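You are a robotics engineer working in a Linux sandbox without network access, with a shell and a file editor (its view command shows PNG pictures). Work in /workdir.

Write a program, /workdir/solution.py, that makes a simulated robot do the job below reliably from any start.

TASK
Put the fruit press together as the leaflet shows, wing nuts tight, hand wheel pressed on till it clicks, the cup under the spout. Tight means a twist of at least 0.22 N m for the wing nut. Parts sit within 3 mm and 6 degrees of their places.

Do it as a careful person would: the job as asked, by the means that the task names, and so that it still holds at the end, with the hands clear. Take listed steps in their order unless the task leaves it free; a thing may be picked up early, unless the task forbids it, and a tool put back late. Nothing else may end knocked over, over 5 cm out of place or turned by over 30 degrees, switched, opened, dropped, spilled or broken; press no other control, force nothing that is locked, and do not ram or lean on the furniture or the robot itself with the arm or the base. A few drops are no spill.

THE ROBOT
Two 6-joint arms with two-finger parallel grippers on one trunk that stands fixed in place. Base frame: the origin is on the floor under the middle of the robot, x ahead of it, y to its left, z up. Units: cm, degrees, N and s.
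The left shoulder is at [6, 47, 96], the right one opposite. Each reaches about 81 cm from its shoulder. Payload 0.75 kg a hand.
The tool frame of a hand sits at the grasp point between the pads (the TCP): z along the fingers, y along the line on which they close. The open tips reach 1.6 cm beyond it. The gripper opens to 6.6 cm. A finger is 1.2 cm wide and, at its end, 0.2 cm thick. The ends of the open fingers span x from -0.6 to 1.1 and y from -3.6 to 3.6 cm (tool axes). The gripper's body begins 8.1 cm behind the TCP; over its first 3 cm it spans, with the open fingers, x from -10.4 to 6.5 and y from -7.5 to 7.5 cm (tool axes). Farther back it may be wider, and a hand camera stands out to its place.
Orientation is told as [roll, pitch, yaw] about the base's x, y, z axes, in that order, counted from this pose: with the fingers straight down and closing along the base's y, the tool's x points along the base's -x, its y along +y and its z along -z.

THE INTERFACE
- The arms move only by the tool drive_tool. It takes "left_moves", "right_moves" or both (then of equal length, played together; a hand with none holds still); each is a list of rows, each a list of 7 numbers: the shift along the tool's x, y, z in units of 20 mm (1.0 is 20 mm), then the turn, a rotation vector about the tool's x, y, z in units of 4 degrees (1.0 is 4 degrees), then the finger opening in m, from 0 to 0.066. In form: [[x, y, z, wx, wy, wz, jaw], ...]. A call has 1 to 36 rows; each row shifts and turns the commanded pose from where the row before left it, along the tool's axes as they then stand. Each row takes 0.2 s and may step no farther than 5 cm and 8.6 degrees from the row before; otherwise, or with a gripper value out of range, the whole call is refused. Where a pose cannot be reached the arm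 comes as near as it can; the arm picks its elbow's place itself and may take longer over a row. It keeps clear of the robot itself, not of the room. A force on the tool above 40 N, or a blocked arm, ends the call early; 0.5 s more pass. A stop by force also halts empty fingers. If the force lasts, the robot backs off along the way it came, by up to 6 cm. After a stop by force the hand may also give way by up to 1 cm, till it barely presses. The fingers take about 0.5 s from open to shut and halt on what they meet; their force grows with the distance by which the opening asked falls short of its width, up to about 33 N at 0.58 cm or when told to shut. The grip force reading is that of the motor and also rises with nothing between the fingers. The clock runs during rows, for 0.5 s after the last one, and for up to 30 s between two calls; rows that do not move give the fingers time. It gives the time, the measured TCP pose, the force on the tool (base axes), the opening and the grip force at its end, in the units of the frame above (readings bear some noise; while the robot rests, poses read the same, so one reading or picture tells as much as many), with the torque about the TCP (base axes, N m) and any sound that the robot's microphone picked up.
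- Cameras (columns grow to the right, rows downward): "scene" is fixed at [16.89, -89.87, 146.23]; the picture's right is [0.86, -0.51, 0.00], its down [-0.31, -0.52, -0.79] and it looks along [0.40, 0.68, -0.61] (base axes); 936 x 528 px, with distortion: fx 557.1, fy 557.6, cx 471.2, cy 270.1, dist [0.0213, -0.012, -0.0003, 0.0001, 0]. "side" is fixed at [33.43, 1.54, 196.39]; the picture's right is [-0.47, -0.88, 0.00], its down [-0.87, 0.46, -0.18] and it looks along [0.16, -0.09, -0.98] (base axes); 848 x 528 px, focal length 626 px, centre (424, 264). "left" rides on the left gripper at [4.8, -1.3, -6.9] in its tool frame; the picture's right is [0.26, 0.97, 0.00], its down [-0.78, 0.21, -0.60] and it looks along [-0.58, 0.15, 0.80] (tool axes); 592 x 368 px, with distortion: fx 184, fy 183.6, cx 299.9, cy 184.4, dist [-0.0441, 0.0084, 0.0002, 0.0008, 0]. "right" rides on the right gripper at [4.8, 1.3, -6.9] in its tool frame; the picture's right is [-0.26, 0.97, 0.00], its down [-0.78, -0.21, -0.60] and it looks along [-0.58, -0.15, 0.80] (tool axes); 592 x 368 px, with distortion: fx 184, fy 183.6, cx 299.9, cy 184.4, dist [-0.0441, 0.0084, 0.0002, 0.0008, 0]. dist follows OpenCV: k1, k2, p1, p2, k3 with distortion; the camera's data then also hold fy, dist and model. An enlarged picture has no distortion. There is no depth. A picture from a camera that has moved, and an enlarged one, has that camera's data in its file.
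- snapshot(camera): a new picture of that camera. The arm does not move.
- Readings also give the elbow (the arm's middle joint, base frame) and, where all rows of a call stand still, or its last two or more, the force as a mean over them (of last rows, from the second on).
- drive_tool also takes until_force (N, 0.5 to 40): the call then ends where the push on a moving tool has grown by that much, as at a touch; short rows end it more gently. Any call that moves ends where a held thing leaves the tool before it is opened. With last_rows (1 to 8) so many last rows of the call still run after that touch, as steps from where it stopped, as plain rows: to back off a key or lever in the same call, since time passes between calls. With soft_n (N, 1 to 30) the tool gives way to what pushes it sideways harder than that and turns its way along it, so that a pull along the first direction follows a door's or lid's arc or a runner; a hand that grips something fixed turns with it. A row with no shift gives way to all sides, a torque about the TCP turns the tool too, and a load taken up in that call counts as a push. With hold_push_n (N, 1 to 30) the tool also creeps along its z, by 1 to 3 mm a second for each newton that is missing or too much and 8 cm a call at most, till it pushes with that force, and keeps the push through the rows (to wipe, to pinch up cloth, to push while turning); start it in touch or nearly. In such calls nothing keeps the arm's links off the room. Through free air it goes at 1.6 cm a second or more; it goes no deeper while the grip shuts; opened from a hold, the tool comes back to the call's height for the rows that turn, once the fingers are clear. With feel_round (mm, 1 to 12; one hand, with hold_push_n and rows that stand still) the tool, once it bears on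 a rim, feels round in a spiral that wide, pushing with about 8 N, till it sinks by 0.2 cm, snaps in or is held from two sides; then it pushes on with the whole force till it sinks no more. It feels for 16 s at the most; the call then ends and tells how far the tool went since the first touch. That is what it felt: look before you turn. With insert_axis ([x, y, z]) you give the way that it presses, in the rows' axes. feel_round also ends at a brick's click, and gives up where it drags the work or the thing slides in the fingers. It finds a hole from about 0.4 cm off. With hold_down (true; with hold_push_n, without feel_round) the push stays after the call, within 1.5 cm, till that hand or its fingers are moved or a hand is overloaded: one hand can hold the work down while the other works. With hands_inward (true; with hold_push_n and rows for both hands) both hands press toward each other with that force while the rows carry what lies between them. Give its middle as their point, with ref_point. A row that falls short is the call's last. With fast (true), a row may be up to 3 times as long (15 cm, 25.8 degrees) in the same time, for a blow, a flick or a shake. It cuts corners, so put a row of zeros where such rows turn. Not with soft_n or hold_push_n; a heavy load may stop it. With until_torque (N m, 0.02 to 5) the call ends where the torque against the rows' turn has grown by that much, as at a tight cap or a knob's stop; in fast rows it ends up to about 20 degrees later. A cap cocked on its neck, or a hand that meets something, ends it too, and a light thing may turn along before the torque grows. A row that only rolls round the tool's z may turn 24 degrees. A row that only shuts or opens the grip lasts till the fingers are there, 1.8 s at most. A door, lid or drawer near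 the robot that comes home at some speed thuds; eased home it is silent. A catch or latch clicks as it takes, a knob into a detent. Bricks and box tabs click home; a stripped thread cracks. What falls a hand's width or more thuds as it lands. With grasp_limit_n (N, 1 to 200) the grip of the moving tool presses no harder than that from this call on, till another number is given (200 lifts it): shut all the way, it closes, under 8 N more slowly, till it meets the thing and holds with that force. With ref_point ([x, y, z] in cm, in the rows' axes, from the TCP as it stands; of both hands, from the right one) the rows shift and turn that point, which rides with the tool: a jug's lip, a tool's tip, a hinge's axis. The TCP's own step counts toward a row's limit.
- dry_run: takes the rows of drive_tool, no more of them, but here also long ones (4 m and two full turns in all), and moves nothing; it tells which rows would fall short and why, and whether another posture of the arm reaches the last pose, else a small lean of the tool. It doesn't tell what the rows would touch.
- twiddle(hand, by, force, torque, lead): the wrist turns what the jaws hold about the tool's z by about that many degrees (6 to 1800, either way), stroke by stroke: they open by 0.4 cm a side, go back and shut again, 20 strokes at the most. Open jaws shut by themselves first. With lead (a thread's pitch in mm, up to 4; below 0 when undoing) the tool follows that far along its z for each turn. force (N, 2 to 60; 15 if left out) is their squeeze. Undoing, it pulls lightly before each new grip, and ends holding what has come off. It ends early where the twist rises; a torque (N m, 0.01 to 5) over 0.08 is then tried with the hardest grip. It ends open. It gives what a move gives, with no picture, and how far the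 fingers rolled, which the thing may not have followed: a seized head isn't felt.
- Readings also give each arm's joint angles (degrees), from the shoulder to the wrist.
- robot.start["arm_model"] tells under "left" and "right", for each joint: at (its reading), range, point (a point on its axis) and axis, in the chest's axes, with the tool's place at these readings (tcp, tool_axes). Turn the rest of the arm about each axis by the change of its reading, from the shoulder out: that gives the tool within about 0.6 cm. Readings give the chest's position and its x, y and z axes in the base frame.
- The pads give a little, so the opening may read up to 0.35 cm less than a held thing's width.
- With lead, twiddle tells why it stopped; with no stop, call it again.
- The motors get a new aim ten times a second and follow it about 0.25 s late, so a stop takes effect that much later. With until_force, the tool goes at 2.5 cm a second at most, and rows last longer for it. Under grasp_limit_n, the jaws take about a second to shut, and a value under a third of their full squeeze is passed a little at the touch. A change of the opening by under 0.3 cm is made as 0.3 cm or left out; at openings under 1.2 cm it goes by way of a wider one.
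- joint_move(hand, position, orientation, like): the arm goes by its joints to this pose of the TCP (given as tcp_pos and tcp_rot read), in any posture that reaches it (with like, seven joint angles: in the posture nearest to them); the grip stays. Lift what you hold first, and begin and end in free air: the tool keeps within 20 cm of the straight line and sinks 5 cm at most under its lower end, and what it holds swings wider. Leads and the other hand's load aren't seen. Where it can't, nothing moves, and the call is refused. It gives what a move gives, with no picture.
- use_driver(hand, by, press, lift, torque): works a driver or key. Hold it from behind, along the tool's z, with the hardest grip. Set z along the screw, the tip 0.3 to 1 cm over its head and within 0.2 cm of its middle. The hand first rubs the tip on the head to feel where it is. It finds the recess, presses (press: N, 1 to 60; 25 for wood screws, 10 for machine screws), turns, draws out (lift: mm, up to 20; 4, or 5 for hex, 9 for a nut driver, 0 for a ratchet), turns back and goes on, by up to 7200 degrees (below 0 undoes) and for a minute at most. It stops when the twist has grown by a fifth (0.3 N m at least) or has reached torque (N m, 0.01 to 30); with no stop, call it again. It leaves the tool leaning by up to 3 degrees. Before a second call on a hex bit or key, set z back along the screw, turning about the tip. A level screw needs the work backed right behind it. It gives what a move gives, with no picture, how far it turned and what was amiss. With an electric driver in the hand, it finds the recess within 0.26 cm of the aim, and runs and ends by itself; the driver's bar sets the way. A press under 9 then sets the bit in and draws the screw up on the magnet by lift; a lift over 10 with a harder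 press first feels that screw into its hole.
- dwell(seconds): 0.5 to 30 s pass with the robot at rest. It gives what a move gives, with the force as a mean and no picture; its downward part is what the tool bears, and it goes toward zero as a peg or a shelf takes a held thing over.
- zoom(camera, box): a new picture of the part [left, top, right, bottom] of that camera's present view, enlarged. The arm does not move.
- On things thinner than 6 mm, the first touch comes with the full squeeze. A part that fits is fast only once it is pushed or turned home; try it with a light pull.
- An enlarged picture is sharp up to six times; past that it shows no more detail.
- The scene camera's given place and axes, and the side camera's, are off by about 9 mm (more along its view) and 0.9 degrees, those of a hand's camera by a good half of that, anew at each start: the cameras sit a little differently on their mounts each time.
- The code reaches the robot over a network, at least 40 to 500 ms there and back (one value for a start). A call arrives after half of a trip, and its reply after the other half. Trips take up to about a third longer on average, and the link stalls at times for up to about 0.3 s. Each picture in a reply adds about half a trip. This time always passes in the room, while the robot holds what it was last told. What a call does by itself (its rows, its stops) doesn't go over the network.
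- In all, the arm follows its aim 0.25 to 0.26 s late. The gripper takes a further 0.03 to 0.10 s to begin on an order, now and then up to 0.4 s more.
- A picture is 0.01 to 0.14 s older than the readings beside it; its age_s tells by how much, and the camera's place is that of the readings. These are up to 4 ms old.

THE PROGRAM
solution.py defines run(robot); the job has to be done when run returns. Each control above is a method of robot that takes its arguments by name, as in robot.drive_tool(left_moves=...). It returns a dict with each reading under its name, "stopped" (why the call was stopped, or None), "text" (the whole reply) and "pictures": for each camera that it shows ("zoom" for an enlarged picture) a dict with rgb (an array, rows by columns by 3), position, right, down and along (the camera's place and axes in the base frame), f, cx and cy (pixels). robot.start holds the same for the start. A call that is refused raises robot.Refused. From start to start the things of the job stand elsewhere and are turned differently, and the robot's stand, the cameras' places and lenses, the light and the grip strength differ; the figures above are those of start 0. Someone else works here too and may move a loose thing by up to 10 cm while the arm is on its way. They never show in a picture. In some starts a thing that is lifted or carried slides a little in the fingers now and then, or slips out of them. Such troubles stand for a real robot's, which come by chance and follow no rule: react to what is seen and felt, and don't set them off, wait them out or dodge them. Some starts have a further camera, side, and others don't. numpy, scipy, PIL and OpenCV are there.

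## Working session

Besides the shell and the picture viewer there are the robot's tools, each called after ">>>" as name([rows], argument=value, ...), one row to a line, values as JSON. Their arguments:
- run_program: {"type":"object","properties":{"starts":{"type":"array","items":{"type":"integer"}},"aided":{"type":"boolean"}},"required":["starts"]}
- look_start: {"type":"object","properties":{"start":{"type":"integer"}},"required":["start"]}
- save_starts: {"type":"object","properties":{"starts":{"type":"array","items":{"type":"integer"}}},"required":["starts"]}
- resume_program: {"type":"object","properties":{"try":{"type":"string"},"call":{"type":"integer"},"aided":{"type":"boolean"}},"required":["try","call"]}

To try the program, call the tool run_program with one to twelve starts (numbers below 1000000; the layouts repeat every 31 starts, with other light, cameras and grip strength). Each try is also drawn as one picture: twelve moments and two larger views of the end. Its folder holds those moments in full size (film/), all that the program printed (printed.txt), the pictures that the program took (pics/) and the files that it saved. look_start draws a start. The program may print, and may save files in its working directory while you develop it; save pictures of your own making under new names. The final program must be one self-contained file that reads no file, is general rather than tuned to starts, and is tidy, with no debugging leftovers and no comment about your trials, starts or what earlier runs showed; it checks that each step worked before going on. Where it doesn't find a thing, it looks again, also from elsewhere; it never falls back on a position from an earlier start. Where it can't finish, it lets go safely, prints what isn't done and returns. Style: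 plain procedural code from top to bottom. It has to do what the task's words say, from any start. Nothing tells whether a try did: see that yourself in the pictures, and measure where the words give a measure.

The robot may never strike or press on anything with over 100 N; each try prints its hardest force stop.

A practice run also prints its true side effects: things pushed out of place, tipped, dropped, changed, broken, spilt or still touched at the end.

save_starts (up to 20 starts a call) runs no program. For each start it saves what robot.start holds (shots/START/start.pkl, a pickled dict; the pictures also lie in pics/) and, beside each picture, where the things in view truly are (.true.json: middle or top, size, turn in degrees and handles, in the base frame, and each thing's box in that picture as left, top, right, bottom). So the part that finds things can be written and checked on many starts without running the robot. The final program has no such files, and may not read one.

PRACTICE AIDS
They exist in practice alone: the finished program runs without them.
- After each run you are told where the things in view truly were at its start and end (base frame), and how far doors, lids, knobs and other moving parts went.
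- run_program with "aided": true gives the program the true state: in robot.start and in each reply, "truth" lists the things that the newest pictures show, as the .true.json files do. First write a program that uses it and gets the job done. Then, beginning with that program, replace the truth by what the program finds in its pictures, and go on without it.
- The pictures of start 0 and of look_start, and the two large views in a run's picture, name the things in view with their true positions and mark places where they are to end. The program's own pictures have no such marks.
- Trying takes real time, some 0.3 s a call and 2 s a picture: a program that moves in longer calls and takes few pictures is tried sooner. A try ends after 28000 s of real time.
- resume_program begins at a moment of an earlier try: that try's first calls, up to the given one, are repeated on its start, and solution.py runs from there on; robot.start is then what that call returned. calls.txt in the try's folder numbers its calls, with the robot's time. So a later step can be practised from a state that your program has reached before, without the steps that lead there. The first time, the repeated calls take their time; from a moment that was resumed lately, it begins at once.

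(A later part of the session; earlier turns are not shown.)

```bash
cd /workdir/dev/src; cat a_math.py b_solids.py c_kinematics.py d_parts.py e_state.py
```

```text
from contextlib import suppress
from functools import lru_cache
from itertools import chain, islice, permutations

import cv2
import numpy as np
from scipy.spatial.transform import Rotation

cv2.setNumThreads(1)


class Record:
    def __init__(self, **fields):
        vars(self).update(fields)


class Setback(Exception):
    """A step that did not work and may be tried again."""


# ---------------------------------------------------------------- poses (cm, degrees)

X, Y, Z = np.eye(3)


def rot(vector):
    return cv2.Rodrigues(np.radians(np.asarray(vector, float)))[0]


def rotvec(R):
    return np.degrees(Rotation.from_matrix(R).as_rotvec())


def turns(axis, degrees):
    """Rotation matrices about a base axis (0, 1 or 2), for any array of angles."""
    c, s = np.cos(np.radians(degrees)), np.sin(np.radians(degrees))
    R = np.zeros(np.shape(degrees) + (3, 3))
    i, j = (axis + 1) % 3, (axis + 2) % 3
    R[..., axis, axis], R[..., i, i], R[..., j, j], R[..., i, j], R[..., j, i] = 1, c, c, -s, s
    return R


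def pose(R=np.eye(3), p=np.zeros(3)):
    T = np.zeros(max(R.shape[:-2], np.shape(p)[:-1], key=len) + (4, 4))
    T[..., :3, :3], T[..., :3, 3], T[..., 3, 3] = R, p, 1
    return T


def at(x=0.0, y=0.0, z=0.0, yaw=0.0):
    return pose(turns(2, yaw), (x, y, z))


def inverse(T):
    return np.linalg.inv(T)


def apply(T, points):
    return np.asarray(points) @ T[:3, :3].T + T[:3, 3]


def shifted(T, shift):
    return pose(T[..., :3, :3], T[..., :3, 3] + shift)


def nudged(T, step):
    """T shifted by step[:3] and turned about its own origin by step[3:], both in world axes."""
    return pose(rot(step[3:]) @ T[:3, :3], T[:3, 3] + step[:3])


def gap(A, B):
    """The step that nudges pose A onto pose B."""
    return np.r_[B[:3, 3] - A[:3, 3], rotvec(B[:3, :3] @ A[:3, :3].T)]


def norm(v):
    return np.sqrt(np.einsum('...i,...i', v, v))


def unit(v):
    return v / np.maximum(norm(v), 1e-9)[..., None]


def heading(v):
    return np.degrees(np.arctan2(v[1], v[0]))


def wrap(angle, period=360.0):
    return (angle + period / 2) % period - period / 2


def lean(T):
    return np.degrees(np.arccos(np.clip(T[2, 2], -1, 1)))


# ---------------------------------------------------------------- solid models
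# A model is a set of convex solids and upright drums. Its marks are what a camera can see of it: rows
# of point, direction and flank. A mark with a flank lies that far beside a drum's axis, on its outline.

def spaced(a, b, step):
    n = int(np.clip(round(norm(b - a) / step), 2, 25 / step))
    return a + np.outer((np.arange(n) + 0.5) / n, b - a)


def line(a, b, flanks=(0.0, 0.0)):
    a, b = np.array(a, float), np.array(b, float)
    points = spaced(a, b, 0.2)
    return Record(marks=np.c_[points, np.tile(unit(b - a), (len(points), 1)), np.linspace(*flanks, len(points))])


def circle(r, z, x=0.0, y=0.0, flank=0.0):
    a = np.linspace(0, 2 * np.pi, int(10 * np.pi * r), endpoint=False)
    return Record(marks=np.c_[x + r * np.cos(a), y + r * np.sin(a), z + 0 * a, -np.sin(a), np.cos(a), 0 * a, flank + 0 * a])


def loft(low, high, marked=True):
    """The convex solid between two matching polygons of up to six corners."""
    low, high = np.array(low, float), np.array(high, float)
    corners = np.vstack([low, high])
    ahead_low, ahead_high = np.roll(low, -1, 0), np.roll(high, -1, 0)
    ends = [np.cross(face[1] - face[0], face[2] - face[1]) for face in (low, high)]
    normals = unit(np.vstack([ends, np.cross(ahead_high - low, high - ahead_low)]))
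    normals *= np.sign(np.sum(normals * (np.vstack([low[0], high[0], low]) - corners.mean(0)), 1))[:, None]
    edges = list(zip(np.vstack([low, high, low]), np.vstack([ahead_low, ahead_high, high])))
    return Record(planes=np.resize(np.c_[normals, (normals @ corners.T).max(1)], (8, 4)), corners=corners,
                  skin=np.vstack([corners] + [spaced(a, b, 0.7) for a, b in edges]),
                  marks=np.vstack([line(a, b).marks for a, b in edges]) if marked else np.zeros((0, 7)))


def prism(outline, z0, z1, place=np.eye(4), marked=True):
    return loft(*[apply(place, [(x, y, z) for x, y in outline]) for z in (z0, z1)], marked)


def box(x0, x1, y0, y1, z0, z1, place=np.eye(4), marked=True):
    return prism([(x0, y0), (x1, y0), (x1, y1), (x0, y1)], z0, z1, place, marked)


def drum(r, z0, z1, x=0.0, y=0.0, bore=0.0, r_top=None, marked=True):
    """An upright cylinder, cone or tube."""
    r_top = r_top or r
    edges = [circle(r, z0, x, y), circle(r_top, z1, x, y)] + [circle(bore, z, x, y) for z in (z0, z1)]
    if z1 - z0 > 0.45:
        edges += [line((x, y, z0), (x, y, z1), (side * r, side * r_top)) for side in (1, -1)]
    rings = [circle(max(r, r_top), z, x, y) for z in np.linspace(z0, z1, 2 + int((z1 - z0) / max(r, 0.7)))]
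    return Record(drum=[x, y, z0, z1, r, r_top, bore], skin=np.vstack([c.marks[::2, :3] for c in rings]),
                  marks=np.vstack([e.marks for e in edges]) if marked else np.zeros((0, 7)))


def model(*solids, **traits):
    convex = [s for s in solids if hasattr(s, 'planes')]
    m = Record(planes=np.array([s.planes for s in convex]).reshape(-1, 8, 4),
               middles=np.array([s.corners.mean(0) for s in convex]).reshape(-1, 3),
               radii=np.array([norm(s.corners - s.corners.mean(0)).max() for s in convex]),
               drums=np.array([s.drum for s in solids if hasattr(s, 'drum')]).reshape(-1, 7),
               skin=np.vstack([s.skin for s in solids if hasattr(s, 'skin')]), **traits)
    marks = np.vstack([s.marks for s in solids])
    marks = marks[(distance(m, marks[:, :3]) > -0.03) | (marks[:, 6] != 0)]
    m.marks = marks[np.random.default_rng(0).permutation(len(marks))]
    m.low, m.high = m.skin.min(0), m.skin.max(0)
    m.middle = (m.low + m.high) / 2
    m.radius = norm(m.skin - m.middle).max()
    return m


def distance(m, points):
    """Signed distance from points (in the model's frame) to the model."""
    d = np.full(len(points), np.inf)
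    if len(m.planes):
        d = (m.planes[:, :, :3] @ points.T - m.planes[:, :, 3:]).max(1).min(0)
    if len(m.drums):
        x, y, z0, z1, r0, r1, bore = m.drums.T[:, :, None]
        r = np.hypot(points[:, 0] - x, points[:, 1] - y)
        side = np.maximum(r - np.maximum(r0, r1), np.where(bore > 0, bore - r, -np.inf))
        end = np.maximum(z0 - points[:, 2], points[:, 2] - z1)
        both = np.hypot(np.maximum(side, 0), np.maximum(end, 0)) + np.minimum(np.maximum(side, end), 0)
        d = np.minimum(d, both.min(0))
    return d


def scenery(shapes):
    """A list of (model, pose), made ready for many tests of clearance."""
    return Record(shapes=shapes, into=inverse(np.array([T for _, T in shapes])),
                  middles=np.array([m.middle for m, _ in shapes]), halves=np.array([m.high - m.middle for m, _ in shapes]))


def clearance(shapes, others, enough, too_little=0.0):
    """The least distance from a list of (model, pose) to a scenery, exact between the two bounds."""
    least = enough
    for a, A in shapes:
        T = others.into @ A
        R, half = T[:, :3, :3], a.high - a.middle
        offset = R @ a.middle + T[:, :3, 3] - others.middles
        apart = np.maximum(np.abs(offset) - np.abs(R) @ half - others.halves,
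                           np.abs(offset[:, None] @ R)[:, 0] - (others.halves[:, None] @ np.abs(R))[:, 0] - half).max(1)
        for k in np.nonzero(apart < max(least, 0))[0]:
            b = others.shapes[k][0]
            for m, points in ((b, apply(T[k], a.skin)), (a, apply(inverse(T[k]), b.skin))):
                inside = np.abs(points - m.middle) < m.high - m.middle + max(least, 0)
                points = points[inside[:, 0] & inside[:, 1] & inside[:, 2]]
                if len(points):
                    least = min(least, distance(m, points).min())
            if least < too_little:
                return least
    return least


def blocks(m, eye, points):
    """Which lines of sight from eye to points (in the model's frame) the model cuts."""
    length = norm(points - eye)
    rays = (points - eye) / length[:, None]
    hidden = np.zeros(len(points), bool)
    if len(m.planes):
        to = m.middles - eye
        i, j = np.nonzero(np.sum(to ** 2, 1) - (rays @ to.T) ** 2 < m.radii ** 2)
        slope = np.einsum('nkc,nc->nk', m.planes[j, :, :3], rays[i])
        t = (m.planes[:, :, 3] - m.planes[:, :, :3] @ eye)[j] / np.where(np.abs(slope) < 1e-9, 1e-9, slope)
        enter = np.maximum(np.where(slope <= -1e-9, t, -np.inf).max(1), 0)
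        leave = np.minimum(np.where(slope > -1e-9, t, np.inf).min(1), length[i])
        hidden[i[leave - enter > 0.04]] = True
    if len(m.drums):
        x, y, z0, z1, r0, r1, bore = m.drums.T[:, :, None]
        flat = rays[:, 0] ** 2 + rays[:, 1] ** 2 + 1e-12
        nearest = ((x - eye[0]) * rays[:, 0] + (y - eye[1]) * rays[:, 1]) / flat
        miss = (x - eye[0]) ** 2 + (y - eye[1]) ** 2 - nearest ** 2 * flat
        rise = np.where(np.abs(rays[:, 2]) < 1e-9, 1e-9, rays[:, 2])
        t0, t1 = (z0 - eye[2]) / rise, (z1 - eye[2]) / rise
        enter, leave = np.maximum(np.minimum(t0, t1), 0), np.minimum(np.maximum(t0, t1), length)
        inside = []
        for r in (np.minimum(r0, r1) - 0.01, bore):
            half = np.sqrt(np.maximum(r ** 2 - miss, 0) / flat)
            inside.append(np.maximum(np.minimum(leave, nearest + half) - np.maximum(enter, nearest - half), 0))
        hidden |= (inside[0] - inside[1] > 0.04).any(0)
    return hidden


def hidden_by(shapes, eye, points):
    hidden = np.zeros(len(points), bool)
    rays = unit(points - eye)
    for m, T in shapes:
        near = ~hidden & (norm(np.cross(apply(T, m.middle) - eye, rays)) < m.radius)
        if near.any():
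            hidden[near] = blocks(m, apply(inverse(T), eye), apply(inverse(T), points[near]))
    return hidden


def seen_from(marks, eye):
    """Where the marks lie for an eye (or an array of eyes) in the model's frame."""
    points, along, flank = marks[:, :3], marks[:, 3:6], marks[:, 6:]
    back = eye[..., None, :] - points
    back = back - along * np.sum(back * along, -1, keepdims=True)
    near = np.minimum(np.abs(flank) / np.maximum(norm(back), 1e-6)[..., None], 1)
    back = unit(back)
    return points + np.abs(flank) * near * back + flank * np.sqrt(1 - near ** 2) * np.cross(along, back)


# ---------------------------------------------------------------- arm kinematics

UPPER_ARM, FOREARM, HAND, BEND = 30.585, 29.98, 19.96, 11.25
LOWEST = np.array([-172.0, -100, 28.0, -170, -100, -170])
HIGHEST = np.array([172.0, 68.8, 170, 170, 121, 170])
LEEWAY = np.array([1.0, 1, 3, 3, 3, 3])
FINGERS_DOWN = np.diag([-1.0, 1, -1])


def links(arm, q):
    """Poses of the upper arm (at the shoulder), the forearm (at the elbow) and the tool."""
    swing = turns(2, q[..., 0])
    upper = swing @ turns(1, q[..., 1] + BEND)
    elbow = arm.shoulder + upper[..., 2] * UPPER_ARM
    fore = swing @ turns(1, q[..., 1] + q[..., 2]) @ turns(2, q[..., 3])
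    tool = fore @ turns(1, q[..., 4]) @ turns(2, q[..., 5])
    tcp = elbow + fore[..., 2] * FOREARM + tool[..., 2] * HAND
    return pose(upper, arm.shoulder), pose(fore, elbow), pose(tool, tcp)


def forward(arm, q):
    return links(arm, q)[2]


def backward(arm, T, near):
    """The joint angles for tool poses T, with the wrist bent the way that lies nearest to the angles near."""
    w = T[..., :3, 3] - T[..., :3, 2] * HAND - arm.shoulder
    d = np.maximum(norm(w), 1.0)
    swing = np.degrees(np.arctan2(w[..., 1], w[..., 0]))
    drop = np.degrees(np.arccos(w[..., 2] / d))
    a = np.degrees(np.arccos(np.clip((UPPER_ARM ** 2 + d * d - FOREARM ** 2) / (2 * UPPER_ARM * d), -1, 1)))
    b = np.degrees(np.arccos(np.clip((FOREARM ** 2 + d * d - UPPER_ARM ** 2) / (2 * FOREARM * d), -1, 1)))
    W = np.swapaxes(turns(2, swing) @ turns(1, drop + b), -1, -2) @ T[..., :3, :3]
    both = [np.stack([swing, drop - a - BEND, a + b + BEND,
                      np.degrees(np.arctan2(s * W[..., 1, 2], s * W[..., 0, 2])),
                      s * np.degrees(np.arccos(np.clip(W[..., 2, 2], -1, 1))),
                      np.degrees(np.arctan2(s * W[..., 2, 1], -s * W[..., 2, 0]))], -1) for s in (1, -1)]
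    return np.where((norm(both[0] - near) <= norm(both[1] - near))[..., None], *both)


def allowed(q, leeway=0.0):
    return np.all((q >= LOWEST - leeway * LEEWAY) & (q <= HIGHEST + leeway * LEEWAY), -1)


def jacobian(arm, q):
    """How the tool is nudged by one degree of each joint."""
    upper, fore, tool = links(arm, q)
    wrist = tool[:3, 3] - tool[:3, 2] * HAND
    axes = np.array([Z, upper[:3, 1], upper[:3, 1], fore[:3, 2], fore[:3, 1], tool[:3, 2]])
    pivots = np.array([arm.shoulder, arm.shoulder, fore[:3, 3], wrist, wrist, wrist])
    return np.hstack([np.radians(np.cross(axes, tool[:3, 3] - pivots)), axes]).T


def read_joints(arm, reply):
    """The motors' angles; the tool's reading has more digits and sharpens them."""
    q = np.array(reply[arm.name + '_joint angles'])[[0, 1, 3, 4, 5, 6]] * arm.mirror
    roll, pitch, yaw = reply[arm.name + '_tcp_rot']
    T = pose(turns(2, yaw) @ turns(1, pitch) @ turns(0, roll) @ FINGERS_DOWN, reply[arm.name + '_tcp_pos'])
    weight = np.array([6, 6, 6, 1, 1, 1])
    J = jacobian(arm, q) * weight[:, None]
    return q + np.linalg.solve(J.T @ J + np.eye(6), J.T @ (weight * gap(forward(arm, q), T)))


# ---------------------------------------------------------------- the press and its parts

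TABLE = 74.0
TRAY_FLOOR, POCKET_TOP, POCKET_RADIUS = 5.53, 7.45, 5.525
POST_Y, POST_TOP, COLUMN_TOP = 9.8, 20.12, 11.79
PAD_X, PAD_TOP = -12.19, 0.23
HOOP_HOME, YOKE_HOME = 13.45, 15.58
STAVE_LENGTH, SLEEVE_LENGTH, BEAM_LOW, BEAM_TOP, PIN_FOOT, PIN_TOP = 9.0, 6.0, 2.21, 3.54, 9.3, 10.6
RACK_SLOTS, RACK_DEPTH = [at(5.2 * k, 0, 0.8) for k in range(-2, 3)], 1.73
SIDEWAYS = pose(turns(0, 90))


def base_solids():
    solids = [drum(8.48, 5.28, TRAY_FLOOR, marked=False), drum(8.48, 5.28, 6.79, bore=8.07), circle(8.07, TRAY_FLOOR),
              drum(3.48, 0, PAD_TOP, PAD_X), box(PAD_X + 3.3, 0, -0.87, 0.87, 0, PAD_TOP),
              box(-11.16, -8.2, -1.05, 1.05, 5.28, TRAY_FLOOR)]
    for k in range(10):
        solids += [box(r, r + 0.29, -0.85, 0.85, TRAY_FLOOR, POCKET_TOP, at(yaw=18 + 36 * k)) for r in (4.61, 6.15)]
        solids += [prism([(5.4, -0.22), (6.28, -0.5), (6.28, 0.5), (5.4, 0.22)], TRAY_FLOOR, 7.4, at(yaw=36 * k))]
    for side in (1, -1):
        y = side * POST_Y
        solids += [drum(0.4, COLUMN_TOP, POST_TOP, 0, y), drum(1.29, 6.6, COLUMN_TOP, 0, y, r_top=1.09),
                   box(-1.3, 1.3, y - 1.3, y + 1.3, 0.6, 6.6), box(-4.29, 4.29, y - 1.56, y + 1.56, 0, 0.6),
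                   box(-11.16, -8.2, side * 1.05, side * 1.48, 5.28, 6.66)]
    return solids


def part(name, solids, colour, spots, rests=(np.eye(4),), swing=180):
    """spots show the part's colour and the halo beside them does not; rests are its ways to lie."""
    m = model(*solids, name=name, colour=colour, spots=np.array(spots, float), rests=rests, swing=swing)
    halo = np.vstack([m.spots + apply(at(yaw=a), X * r) for r in (1, 1.7, 2.6, 3.5) for a in range(0, 360, 30)])
    halo = halo[np.abs(distance(m, halo) - 1.1) < 0.4]
    m.halo = halo[np.random.default_rng(0).permutation(len(halo))[:16]]
    return m


def ring(r, z, n=8):
    return [(r * np.cos(a), r * np.sin(a), z) for a in (np.arange(n) + 0.5) * 2 * np.pi / n]


def rack_solids():
    return [box(-12.76, 12.76, -3.38, 3.38, 0, 0.75)] + [box(-12.76, 12.76, y, y + 0.84, 0.75, 2.53) for y in (0.63, -1.47)]


def stave_solid(place=np.eye(4)):
    return box(-1.35, 1.35, -0.47, 0.47, 0, STAVE_LENGTH, place)


WING = [(0.8, 0.0), (1.72, 0.85), (1.75, 2.07), (1.32, 2.22), (0.62, 1.1)]
BASE = part('base', base_solids(), 'green', ring(7.5, 6, 6) + [(0, 0, 5.5), (-10.5, 0, 6), (PAD_X - 2, 0, 0)] +
            [(x, side * POST_Y, z) for side in (1, -1) for x, z in ((-3, 0), (3, 0), (0, 10))], swing=30)
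LEAFLET = part('leaflet', [prism([(0, 0.7), (18, 0), (15, 26.6)], -21, 21, SIDEWAYS, marked=False),
                           line((0, -21, 0.7), (0, 21, 0.7)), line((15, -21, 26.6), (15, 21, 26.6)),
                           line((0, -21, 0.7), (15, -21, 26.6)), line((0, 21, 0.7), (15, 21, 26.6))],
               'pale', [(15 * s, y, 0.7 + 26 * s) for s in (0.03, 0.3, 0.6) for y in (-20, -10, 0, 10, 20)], swing=20)
RACK = part('rack', rack_solids(), 'slate', [(x, y, 0.7) for x in (-11, -4, 4, 11) for y in (-2.4, 2.4)])
FULL_RACK = part('rack', rack_solids() + [stave_solid(slot) for slot in RACK_SLOTS], 'slate', RACK.spots)
STAVE = part('stave', [stave_solid()], 'oak', [(0, 0, z) for z in (3, 4.5, 6, 7.5, 8.5)],
             (np.eye(4), at(0, 4.5, 0.5) @ SIDEWAYS, at(-4.5, 0, 1.4) @ pose(turns(1, 90))))
STRAINER = part('strainer', [drum(4.41, 0, 0.2), drum(0.79, 0.2, 3.0)], 'pale', ring(4, 0.2) + ring(2, 0.2, 4))
HOOP = part('hoop', [drum(6.6, 0, 1.5, bore=4.76)], 'pale', ring(5.7, 1.5, 12))
SLEEVE = part('sleeve', [drum(1.0, 0, SLEEVE_LENGTH, bore=0.44)], 'pale', ring(0.72, SLEEVE_LENGTH, 6),
              (np.eye(4), at(0, 3, 1) @ SIDEWAYS))
YOKE = part('yoke', [box(-11.37, 11.37, -1.29, 1.29, BEAM_LOW, BEAM_TOP), drum(1.59, 2.18, 4.15), drum(4.47, 0, 0.5),
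                     drum(0.63, 0.5, 8.92), drum(0.9, 8.92, PIN_FOOT), drum(0.47, PIN_FOOT, PIN_TOP),
                     circle(0.46, BEAM_TOP, POST_Y), circle(0.46, BEAM_TOP, -POST_Y)],
            'red', [(x, 0, 3) for x in (-10.8, -8, -5.5, -3, 3, 5.5, 8, 10.8)])
NUT = part('nut', [drum(0.84, 0, 1.1, bore=0.48)] + [prism(WING, -0.23, 0.23, at(yaw=a) @ SIDEWAYS) for a in (0, 180)],
           'brass', [(x, 0, z) for x, z in ((-1.4, 1.5), (-1, 0.8), (0, 0.5), (1, 0.8), (1.4, 1.5))],
           (at(0, 0.9, 0.84) @ SIDEWAYS, np.eye(4), at(z=2.22) @ pose(turns(0, 180)), at(0, 0.9, 1.26) @ pose(turns(0, 118.6))))
WHEEL = part('wheel', [drum(4.43, 0.51, 1.07, bore=3.87, marked=False), circle(4.15, 0.79, flank=0.46), circle(4.15, 0.79, flank=-0.46),
                       drum(1.3, 0, 2.43), circle(1.3, 1.36)] + [box(1.2, 3.9, -0.34, 0.34, 0.61, 1.0, at(yaw=90 * k)) for k in range(4)],
             'red', ring(4.15, 0.8, 12) + [(0, 0, 2)])
CUP = part('cup', [drum(2.6, 0, 3.74, bore=2.51, marked=False), drum(2.74, 3.74, 3.88, bore=2.51), drum(2.6, 0, 0.1, marked=False),
                   circle(2.6, 0), circle(2.51, 0.1)] + [line((0, 0, 0), (0, 0, 3.74), (r, r)) for r in (2.6, -2.6)],
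           'enamel', ring(1.2, 3, 6), (np.eye(4), at(0, 1.9, 2.65) @ SIDEWAYS))
BUILT = model(drum(6.6, TRAY_FLOOR, 15), box(-1.3, 1.3, -11.4, 11.4, COLUMN_TOP, POST_TOP), drum(1.5, POST_TOP, YOKE_HOME + PIN_TOP))
ELBOW_ROOM = model(drum(11, 0, 1))

# ---------------------------------------------------------------- the robot's own shape


def finger(side, opening):
    def section(x0, x1, y0, y1, z):
        return [(x, side * (opening / 2 + y), z) for x, y in ((x0, y0), (x1, y0), (x1, y1), (x0, y1))]

    tip, knee = section(-0.11, 0.85, -0.03, 0.18, 1.59), section(-1.98, 2.0, 0.47, 2.32, -3.8)
    root, foot = section(-2.6, 3.0, 0.5, 2.9, -4.9), section(-2.0, 2.5, 0.5, 3.0, -7.8)
    return [loft(tip, knee, marked=False), loft(knee, root, marked=False), loft(root, foot, marked=False),
            line(tip[0], tip[1]), line(tip[0], knee[0]), line(tip[2], knee[2])]


@lru_cache(maxsize=None)
def fingers(opening):
    return model(*finger(1, opening), *finger(-1, opening))


PALM = model(*[box(*size, marked=False) for size in (
    (-2, 2, -7.7, 7.7, -10.4, -7.8), (-3.7, 3.6, -3, 3, -10.6, -8.1), (-2.7, 2.7, -2.9, 2.9, -22, -10.5))])
MOUNT = model(box(-12.2, -6, -2.3, 2.3, -14.8, -9.6, marked=False), box(-6, -3, -2, 2, -14.5, -11.5, marked=False))
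LENS = model(box(3, 6.6, -2.5, 2.5, -9.6, -7.2, marked=False))
FORE = model(drum(3.5, 0, FOREARM + 1, marked=False), drum(5.5, -2, 15, marked=False))
HOUSING = model(drum(5.5, 19, 28, marked=False))
UPPER = model(drum(5.5, 0, UPPER_ARM + 2, marked=False))
TRUNK = model(box(-20, 19, -62, 62, 60, 84, marked=False), box(-8, 8, -6, 6, 84, 170, marked=False))
TABLE_TOP = model(box(-25, 47, -68, 68, -5, 0, marked=False))
WALL = model(box(-70, 60, 69, 80, -10, 80, marked=False))


# ---------------------------------------------------------------- what is known of the room
# One Kalman filter holds the errors of the cameras' mounts, of the arms' readings and of every thing's pose.

world = Record()
JOINT_ERROR = [0.7, 0.7, 0.7, 2.0, 2.0, 2.0]
JOINT_SLACK = np.array([0.1, 0.16, 0.16, 0.45, 0.45, 0.45])
STANDING = [1.5, 1.5, 0.02, 0.1, 0.1, 8.0]


def reserve(sigma):
    slot = slice(len(world.x), len(world.x) + len(sigma))
    world.x = np.r_[world.x, np.zeros(len(sigma))]
    world.P = np.pad(world.P, (0, len(sigma)))
    world.P[slot, slot] = np.diag(np.square(sigma))
    return slot


def new_thing(kind, T, sigma, hand=None):
    thing = Record(kind=kind, slot=reserve(np.zeros(6)), seated=False)
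    reseat(thing, T, sigma, hand)
    return thing


def reseat(thing, T, sigma, hand=None):
    """Start the thing's estimate afresh; T and sigma are in the room's axes, or in the tool's of a hand."""
    thing.T, thing.hand = T, hand
    world.x[thing.slot] = world.P[thing.slot] = world.P[:, thing.slot] = 0
    world.P[thing.slot, thing.slot] = np.diag(np.square(sigma))


def doubt(thing, sigma):
    """Widen the thing's estimate by nudges about its origin or, if it is held, about the TCP."""
    spread = about(np.eye(6), own_pose(thing)[:3, 3] * bool(thing.hand)) * sigma
    world.P[thing.slot, thing.slot] += spread @ spread.T


def lose(thing):
    """The thing is no longer where it was thought to be; it has to be looked for round there."""
    reseat(thing, place(thing), STANDING)
    thing.seated = False
    world.things.remove(thing)
    world.lost.append(thing)
    for arm in world.arms:
        arm.held = None if arm.held is thing else arm.held


def true_joints(arm, stance=None):
    return (stance[arm.name][0] if stance else arm.q) + world.x[arm.error] + world.x[arm.slack]


def tool_pose(arm, stance=None):
    return shifted(forward(arm, true_joints(arm, stance)), world.x[arm.stand])


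def own_pose(thing):
    return nudged(thing.T, world.x[thing.slot])


def place(thing, stance=None):
    return tool_pose(thing.hand, stance) @ own_pose(thing) if thing.hand else own_pose(thing)


def sway(thing, centre, stance=None):
    """How a point fixed to the thing is nudged by each number of the filter."""
    J = np.zeros((6, len(world.x)))
    own, carrier = np.eye(6), np.eye(4)
    if thing.hand:
        arm, carrier = thing.hand, tool_pose(thing.hand, stance)
        J[:, arm.error] = J[:, arm.slack] = about(jacobian(arm, true_joints(arm, stance)), centre - carrier[:3, 3])
        J[:3, arm.stand] = np.eye(3)
        own = np.kron(np.eye(2), carrier[:3, :3])
    J[:, thing.slot] = about(own, centre - apply(carrier, own_pose(thing)[:3, 3]))
    return J


def about(nudges, lever):
    return np.vstack([nudges[:3] + np.radians(np.cross(nudges[3:].T, lever)).T, nudges[3:]])


def loosen(arm, travel):
    """The play in the joints is known less well the farther they have moved."""
    kept = np.exp(-(travel + 0.2 * travel.max()) / 60)
    world.x[arm.slack] *= kept
    world.P[arm.slack] *= kept[:, None]
    world.P[:, arm.slack] *= kept
    world.P[arm.slack, arm.slack] += np.diag(JOINT_SLACK ** 2 * (1 - kept ** 2))


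def arm_shapes(arm, q, opening):
    upper, fore, tool = [shifted(T, world.x[arm.stand]) for T in links(arm, q)]
    return [(fingers(round(opening, 1)), tool), (PALM, tool), (MOUNT, tool), (LENS, tool), (FORE, fore), (UPPER, upper), (HOUSING, fore)]


def shapes_of(things, stance=None):
    return [(thing.kind, place(thing, stance)) for thing in things]


def camera_pose(picture):
    axes = np.array([picture['right'], picture['down'], picture['along']]).T
    return pose(Rotation.from_matrix(axes).as_matrix(), picture['position'])


def set_up(robot):
    start = robot.start
    world.robot, world.x, world.P = robot, np.zeros(0), np.zeros((0, 0))
    world.arms, world.cameras, world.things, world.lost, world.random = [], [], [], [], np.random.default_rng(0)
    for name, side in (('right', 1), ('left', -1)):
        shoulder = np.add(start['chest position'], start['arm_model'][name]['point'][1])
        arm = Record(name=name, mirror=np.array([side, 1, 1, side, 1, side]), shoulder=shoulder, held=None, bias=np.zeros(6), astray=False,
                     error=reserve(JOINT_ERROR), slack=reserve(JOINT_SLACK), stand=reserve([0.25, 0.25, 0.25]))
        arm.q, arm.opening, arm.jaw = read_joints(arm, start), start[name + '_finger_gap'], 6.6
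        arm.fingers = new_thing(None, np.eye(4), [0.03, 0.03, 0.03, 0.1, 0.1, 0.1], arm)
        world.arms.append(arm)
    for name, picture in start['pictures'].items():
        arm = next((arm for arm in world.arms if arm.name == name), None)
        if arm:
            mount = inverse(forward(arm, arm.q)) @ camera_pose(picture)
            camera = arm.camera = new_thing(None, mount, [0.35, 0.35, 0.35, 0.4, 0.4, 0.4], arm)
        else:
            camera = new_thing(None, camera_pose(picture), [0.8, 0.8, 0.8, 0.7, 0.7, 0.7])
        camera.name, camera.lens = name, lens_of(picture)
        world.cameras.append(camera)


def lens_of(picture):
    return Record(f=np.array([picture['f'], picture.get('fy', picture['f'])]), size=np.array(picture['rgb'].shape[1::-1]),
                  centre=np.array([picture['cx'], picture['cy']]) - 0.5, dist=picture.get('dist'))
```

```bash
cd /workdir/dev/src; cat f_vision.py g_search.py
```

```text
# ---------------------------------------------------------------- fitting models to pictures

def present_stance():
    return {arm.name: (arm.q, arm.opening) for arm in world.arms}


def make_view(camera, picture):
    """The picture as brightness and two colour contrasts, with the robot's stance when it was taken."""
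    mix = np.array([[1 / 3, 1 / 3, 1 / 3], [1.5, -1.5, 0], [0, 1, -1]], np.float32)
    image = cv2.GaussianBlur(cv2.transform(np.log(picture['rgb'].astype(np.float32) + 16), mix), (0, 0), 0.8)
    return Record(camera=camera, lens=lens_of(picture), image=image, stance=present_stance(), maps={})


def project(lens, points):
    """Pixels of points in the camera's frame."""
    xy = points[..., :2] / np.maximum(points[..., 2:], 0.3)
    if lens.dist is not None:
        k1, k2, p1, p2, _ = lens.dist
        x, y = xy[..., 0], xy[..., 1]
        r2 = np.minimum(x * x + y * y, 9)
        g = 1 + k1 * r2 + k2 * r2 * r2
        xy = np.stack([x * g + 2 * p1 * x * y + p2 * (r2 + 2 * x * x), y * g + p1 * (r2 + 2 * y * y) + 2 * p2 * x * y], -1)
    return xy * lens.f + lens.centre


def in_picture(lens, points):
    uv = project(lens, points)
    return np.all((uv > 3) & (uv < lens.size - 4), -1) & (points[..., 2] > 1)


def sample(image, uv):
    uv = uv.astype(np.float32)
    return cv2.remap(image, uv[..., 0], uv[..., 1], cv2.INTER_LINEAR)


def screens(camera, stance, but=None):
    """All that may stand in the camera's line of sight."""
    shapes = shapes_of([thing for thing in world.things if thing is not but], stance)
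    for arm in world.arms:
        own = arm_shapes(arm, true_joints(arm, stance), stance[arm.name][1])
        shapes += own[but is arm.fingers:1 if camera.hand is arm else None]
    return shapes


def visible_marks(thing, camera, lens, stance, most=350):
    """Points and directions, in the room, of the thing's marks that the camera sees."""
    kind = thing.kind or fingers(round(stance[thing.hand.name][1], 2))
    T, C = place(thing, stance), place(camera, stance)
    eye = apply(inverse(T), C[:3, 3])
    points = seen_from(kind.marks, eye)
    k = np.nonzero(in_picture(lens, apply(inverse(C) @ T, points)))[0][:3 * most]
    k = k[~blocks(kind, eye, points[k])]
    k = k[~hidden_by(screens(camera, stance, thing), C[:3, 3], apply(T, points[k]))][:most]
    return apply(T, points[k]), kind.marks[k, 3:6] @ T[:3, :3].T


def grain(view, level):
    """Edge strength times twice the edge's direction, smoothed to that level of a pyramid."""
    if ('grain', level) not in view.maps:
        if level:
            field = cv2.pyrDown(grain(view, level - 1)) * 1.6
        else:
            gx, gy = cv2.Sobel(view.image, cv2.CV_32F, 1, 0) / 4, cv2.Sobel(view.image, cv2.CV_32F, 0, 1) / 4
            xx, xy, yy = (gx * gx).sum(2), (gx * gy).sum(2), (gy * gy).sum(2)
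            field = np.dstack([yy - xx, -2 * xy]) / (xx + yy + 0.02)[..., None]
        view.maps['grain', level] = field
    return view.maps['grain', level]


def grain_match(view, level, uv, along):
    field = sample(grain(view, level), uv / 2 ** level)
    x, y = along[..., 0], along[..., 1]
    return field[..., 0] * (x * x - y * y) + field[..., 1] * 2 * x * y


def lock_on(view, uv, along, G, S, spread):
    """The likeliest nudge within the covariance S that lays the marks on edges; G takes nudges to pixels."""
    values, vectors = np.linalg.eigh(S)
    root = vectors * np.sqrt(np.maximum(values, 0))
    pixels = (G[:120] @ root).reshape(-1, 6)
    kept, width = np.zeros((1, 6)), 1.3
    while width * spread > 0.8:
        tries = kept[world.random.integers(len(kept), size=1200)] + width * world.random.normal(size=(1200, 6))
        tries[:len(kept)] = kept
        level = int(np.clip(np.log2(width * spread / 2.5), 0, 4))
        moved = uv[:120] + (tries @ pixels.T).reshape(len(tries), -1, 2)
        score = grain_match(view, level, moved, along[:120]).mean(1) - 0.004 * np.sum(tries ** 2, 1)
        kept, width = tries[np.argsort(-score)[:20]], width * 0.5
    return root @ kept[0]


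def nearest_edges(view, uv, along, reach):
    """How far across each mark the best edge within reach lies, and how clear that edge is."""
    step = max(1.0, reach / 8)
    s = np.arange(-np.ceil(reach / step) - 2, np.ceil(reach / step) + 3) * step
    across = uv[:, None] + s[:, None] * np.c_[-along[:, 1], along[:, 0]][:, None]
    profile = sum(sample(view.image, across + k * along[:, None]) for k in (-1.5, 0, 1.5)) / 3
    slope = norm(profile[:, 2:] - profile[:, :-2])
    inner = slope[:, 1:-1]
    peaks = (inner >= slope[:, :-2]) & (inner > slope[:, 2:]) & (inner > 0.05)
    merit = np.where(peaks, np.sqrt(inner) * np.exp(-(s[2:-2] / reach) ** 2), 0)
    i, j = np.arange(len(uv)), merit.argmax(1)
    a, b, c = slope[i, j], slope[i, j + 1], slope[i, j + 2]
    return s[j + 2] + step * 0.5 * (a - c) / np.minimum(a - 2 * b + c, -1e-6), peaks[i, j] * np.minimum(b / 0.2, 1)


def measure(thing, view):
    """Fit the thing's model to the view. The result is the nudge of the thing against the camera."""
    points, directions = visible_marks(thing, view.camera, view.lens, view.stance)
    if len(points) < 15:
        return None
    centre, into = points.mean(0), inverse(place(view.camera, view.stance))
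    J = sway(thing, centre, view.stance) - sway(view.camera, centre, view.stance)
    S = J @ world.P @ J.T + 1e-8 * np.eye(6)
    scale = view.lens.f[0] / np.median(apply(into, points)[:, 2])
    noise = np.hypot(0.45, 0.015 * scale)

    def linearise(nudge):
        R = rot(nudge[3:])
        levers = (points - centre) @ R.T
        local = apply(into, centre + nudge[:3] + levers)
        uv = project(view.lens, local)
        G = np.stack([project(view.lens, local + 0.01 * axis) - uv for axis in into[:3, :3].T], -1) / 0.01
        along = unit(np.einsum('nij,nj->ni', G, directions @ R.T))
        return uv, along, np.concatenate([G, np.radians(np.cross(levers[:, None], G))], -1)

    uv, along, G = linearise(np.zeros(6))
    spread = np.sqrt(np.einsum('nij,jk,nik->', G, S, G) / len(G) / 2)
    nudge = lock_on(view, uv, along, G, S, spread)
    for reach in np.array([8, 6, 5, 4, 4]) * noise:
        uv, along, G = linearise(nudge)
        offset, clear = nearest_edges(view, uv, along, reach)
        A = G[:, 1] * along[:, :1] - G[:, 0] * along[:, 1:]
        weight = clear / (1 + (3 * offset / reach) ** 2) ** 2
        weight *= min(0.3, 25 / max(weight.sum(), 1)) / noise ** 2
        H = A.T @ (A * weight[:, None])
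        gain = np.linalg.inv(np.eye(6) + H @ S)
        pull = gain @ (A.T @ (weight * (offset + A @ nudge)))
        nudge = S @ pull
    agrees = (clear > 0) & (np.abs(offset) < 2 * noise)
    return Record(J=J, pull=pull, firmness=gain @ H, nudge=nudge, surprise=np.sqrt(nudge @ pull), count=len(points),
                  quality=np.mean(agrees * np.clip(2 * grain_match(view, 0, uv[None], along)[0] + 0.5, 0, 1)))


def believe(fit):
    PJ = world.P @ fit.J.T
    world.x = world.x + PJ @ fit.pull
    world.P = world.P - PJ @ fit.firmness @ PJ.T
    world.P = (world.P + world.P.T) / 2


# ---------------------------------------------------------------- finding things on the table

TABLE_COLOUR = [5.0, 0.28, 0.33]
COLOURS = {'green': ([-1.1, -0.9, -0.15], [0.6, 0.3, 0.2]), 'slate': ([-1.0, -0.5, -0.5], [0.4, 0.15, 0.15]),
           'red': ([-0.3, 1.0, -0.25], [0.5, 0.4, 0.2]), 'brass': ([-0.4, 0.0, 0.7], [0.6, 0.2, 0.3]),
           'oak': ([-0.6, 0.3, 0.36], [0.4, 0.15, 0.25]), 'pale': ([0.35, -0.27, -0.32], [0.4, 0.1, 0.1]),
           'enamel': ([-0.2, -0.25, -0.3], [0.6, 0.1, 0.12])}
WORK_AREA = np.array([[22.0, -70.0], [92.0, 72.0]])
CELL = 6


def open_sight(view, height):
    """Where, on a coarse grid of the picture, the camera sees down to that height, and the points it sees there."""
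    C, lens = place(view.camera, view.stance), view.lens
    uv = np.stack(np.meshgrid(*[np.arange(0, n, CELL, dtype=float) for n in lens.size]), -1)
    xy = (uv - lens.centre) / lens.f
    for _ in range(3):
        xy += (uv - project(lens, np.dstack([xy, np.ones(xy.shape[:2])]))) / lens.f
    rays = np.dstack([xy, np.ones(xy.shape[:2])]) @ C[:3, :3].T
    points = C[:3, 3] + rays * (height - C[2, 3]) / np.minimum(rays[..., 2:], -1e-3)
    sight = np.all((points[..., :2] > WORK_AREA[0] - 10) & (points[..., :2] < WORK_AREA[1] + 10), -1)
    sight[sight] = ~hidden_by(screens(view.camera, view.stance), C[:3, 3], points[sight])
    return sight, points


def likeness(view, colour, level):
    """How near each pixel comes to the colour, which is told against that of the table."""
    if 'table' not in view.maps:
        sight, points = open_sight(view, TABLE)
        sight &= (np.abs(points[..., 0] - 58) < 20) & (np.abs(points[..., 1]) < 55)
        view.maps['table'] = np.median(view.image[::CELL, ::CELL][sight], 0) if sight.sum() > 150 else TABLE_COLOUR
    if (colour, level) not in view.maps:
        mean, spread = np.array(COLOURS[colour], np.float32)
        view.maps[colour, level] = cv2.pyrDown(likeness(view, colour, level - 1)) if level else np.exp(
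            -0.5 * np.sum(((view.image - np.float32(view.maps['table']) - mean) / spread) ** 2, -1))
    return view.maps[colour, level]


def evidence(kind, tries, views, sights, blur, marks):
    """How well the kind's colour and edges show at each of the poses tried, over all views that see it."""
    total, weight = np.zeros(len(tries)), np.full(len(tries), 0.6)
    for view, sight in zip(views, sights):
        T = inverse(place(view.camera, view.stance)) @ tries
        k = np.nonzero(sample(cv2.dilate(sight, np.ones((9, 9))), project(view.lens, T[None, :, :3, 3]) / CELL)[0])[0]
        if not len(k):
            continue
        R, t = np.swapaxes(T[k, :3, :3], 1, 2), T[k, None, :3, 3]
        level = int(np.clip(np.log2(blur * view.lens.f[0] / max(np.median(t[..., 2]), 5)), 0, 4))
        uv, halo = project(view.lens, kind.spots @ R + t), project(view.lens, kind.halo @ R + t)
        seen, like = sample(sight, uv / CELL), likeness(view, kind.colour, level)
        score = np.mean(seen * (sample(like, uv / 2 ** level) - sample(like, halo / 2 ** level).mean(1, keepdims=True)), 1)
        if marks:
            points = seen_from(kind.marks[:marks], -np.einsum('kij,kj->ki', R, t[:, 0])) @ R + t
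            uv = project(view.lens, points)
            along = unit(project(view.lens, points + 0.05 * kind.marks[:marks, 3:6] @ R) - uv)
            score += 2 * seen.mean(1) * grain_match(view, level, uv, along).mean(1)
        total[k] += score
        weight[k] += seen.mean(1)
    for thing in world.things:
        if thing.kind is kind:
            total[distance(kind, apply(inverse(place(thing)), tries[:, :3, :3] @ kind.middle + tries[:, :3, 3])) < 0.9] = 0
    return total / weight


def laid(kind, states):
    """Poses on the table for rows of x, y, yaw and the number of the way to lie."""
    places = pose(turns(2, states[:, 2]), np.c_[states[:, :2], np.full(len(states), TABLE)])
    return places @ np.array(kind.rests)[states[:, 3].astype(int)]


def search(kind, views, area=WORK_AREA, ways=(0,)):
    """The likeliest poses of the kind within the area, best first, each with its score."""
    height = TABLE + max(apply(kind.rests[0], kind.spots)[:, 2].mean() - 1, 0.1)
    sights = [open_sight(view, height)[0].astype(np.float32) for view in views]
    n = int(np.clip(np.prod(area[1] - area[0]) * 2, 4000, 20000))
    states = np.c_[world.random.uniform(*area, (n, 2)), world.random.uniform(-kind.swing, kind.swing, n), world.random.choice(ways, n)]
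    scores = evidence(kind, laid(kind, states), views, sights, 0.7, 0)
    for keep, blur, turn in ((40, 1.0, 1), (24, 0.7, 0.4), (16, 0.5, 0.15), (10, 0.3, 0.08), (6, 0.15, 0.04), (6, 0.1, 0.02)):
        states = np.repeat(states[peaks(states, scores, keep)], 50, 0)
        change = world.random.normal(size=(len(states), 3)) * [blur, blur, turn * kind.swing * min(4 / kind.radius, 1) ** 0.5]
        change *= world.random.uniform(0, 1.3, (len(states), 1))
        change[::50] = 0
        states[:, :3] += change
        scores = evidence(kind, laid(kind, states), views, sights, blur, 100 if kind.radius < 10 else 250)
    best = peaks(states, scores, 3, 3.5)
    return list(zip(laid(kind, states[best]), scores[best]))


def peaks(states, scores, count, apart=1.5):
    scores, best = scores.copy(), []
    while len(best) < count and scores.max() > -np.inf:
        best.append(scores.argmax())
        scores[(norm(states[:, :2] - states[best[-1], :2]) < apart) & (states[:, 3] == states[best[-1], 3])] = -np.inf
    return best
```

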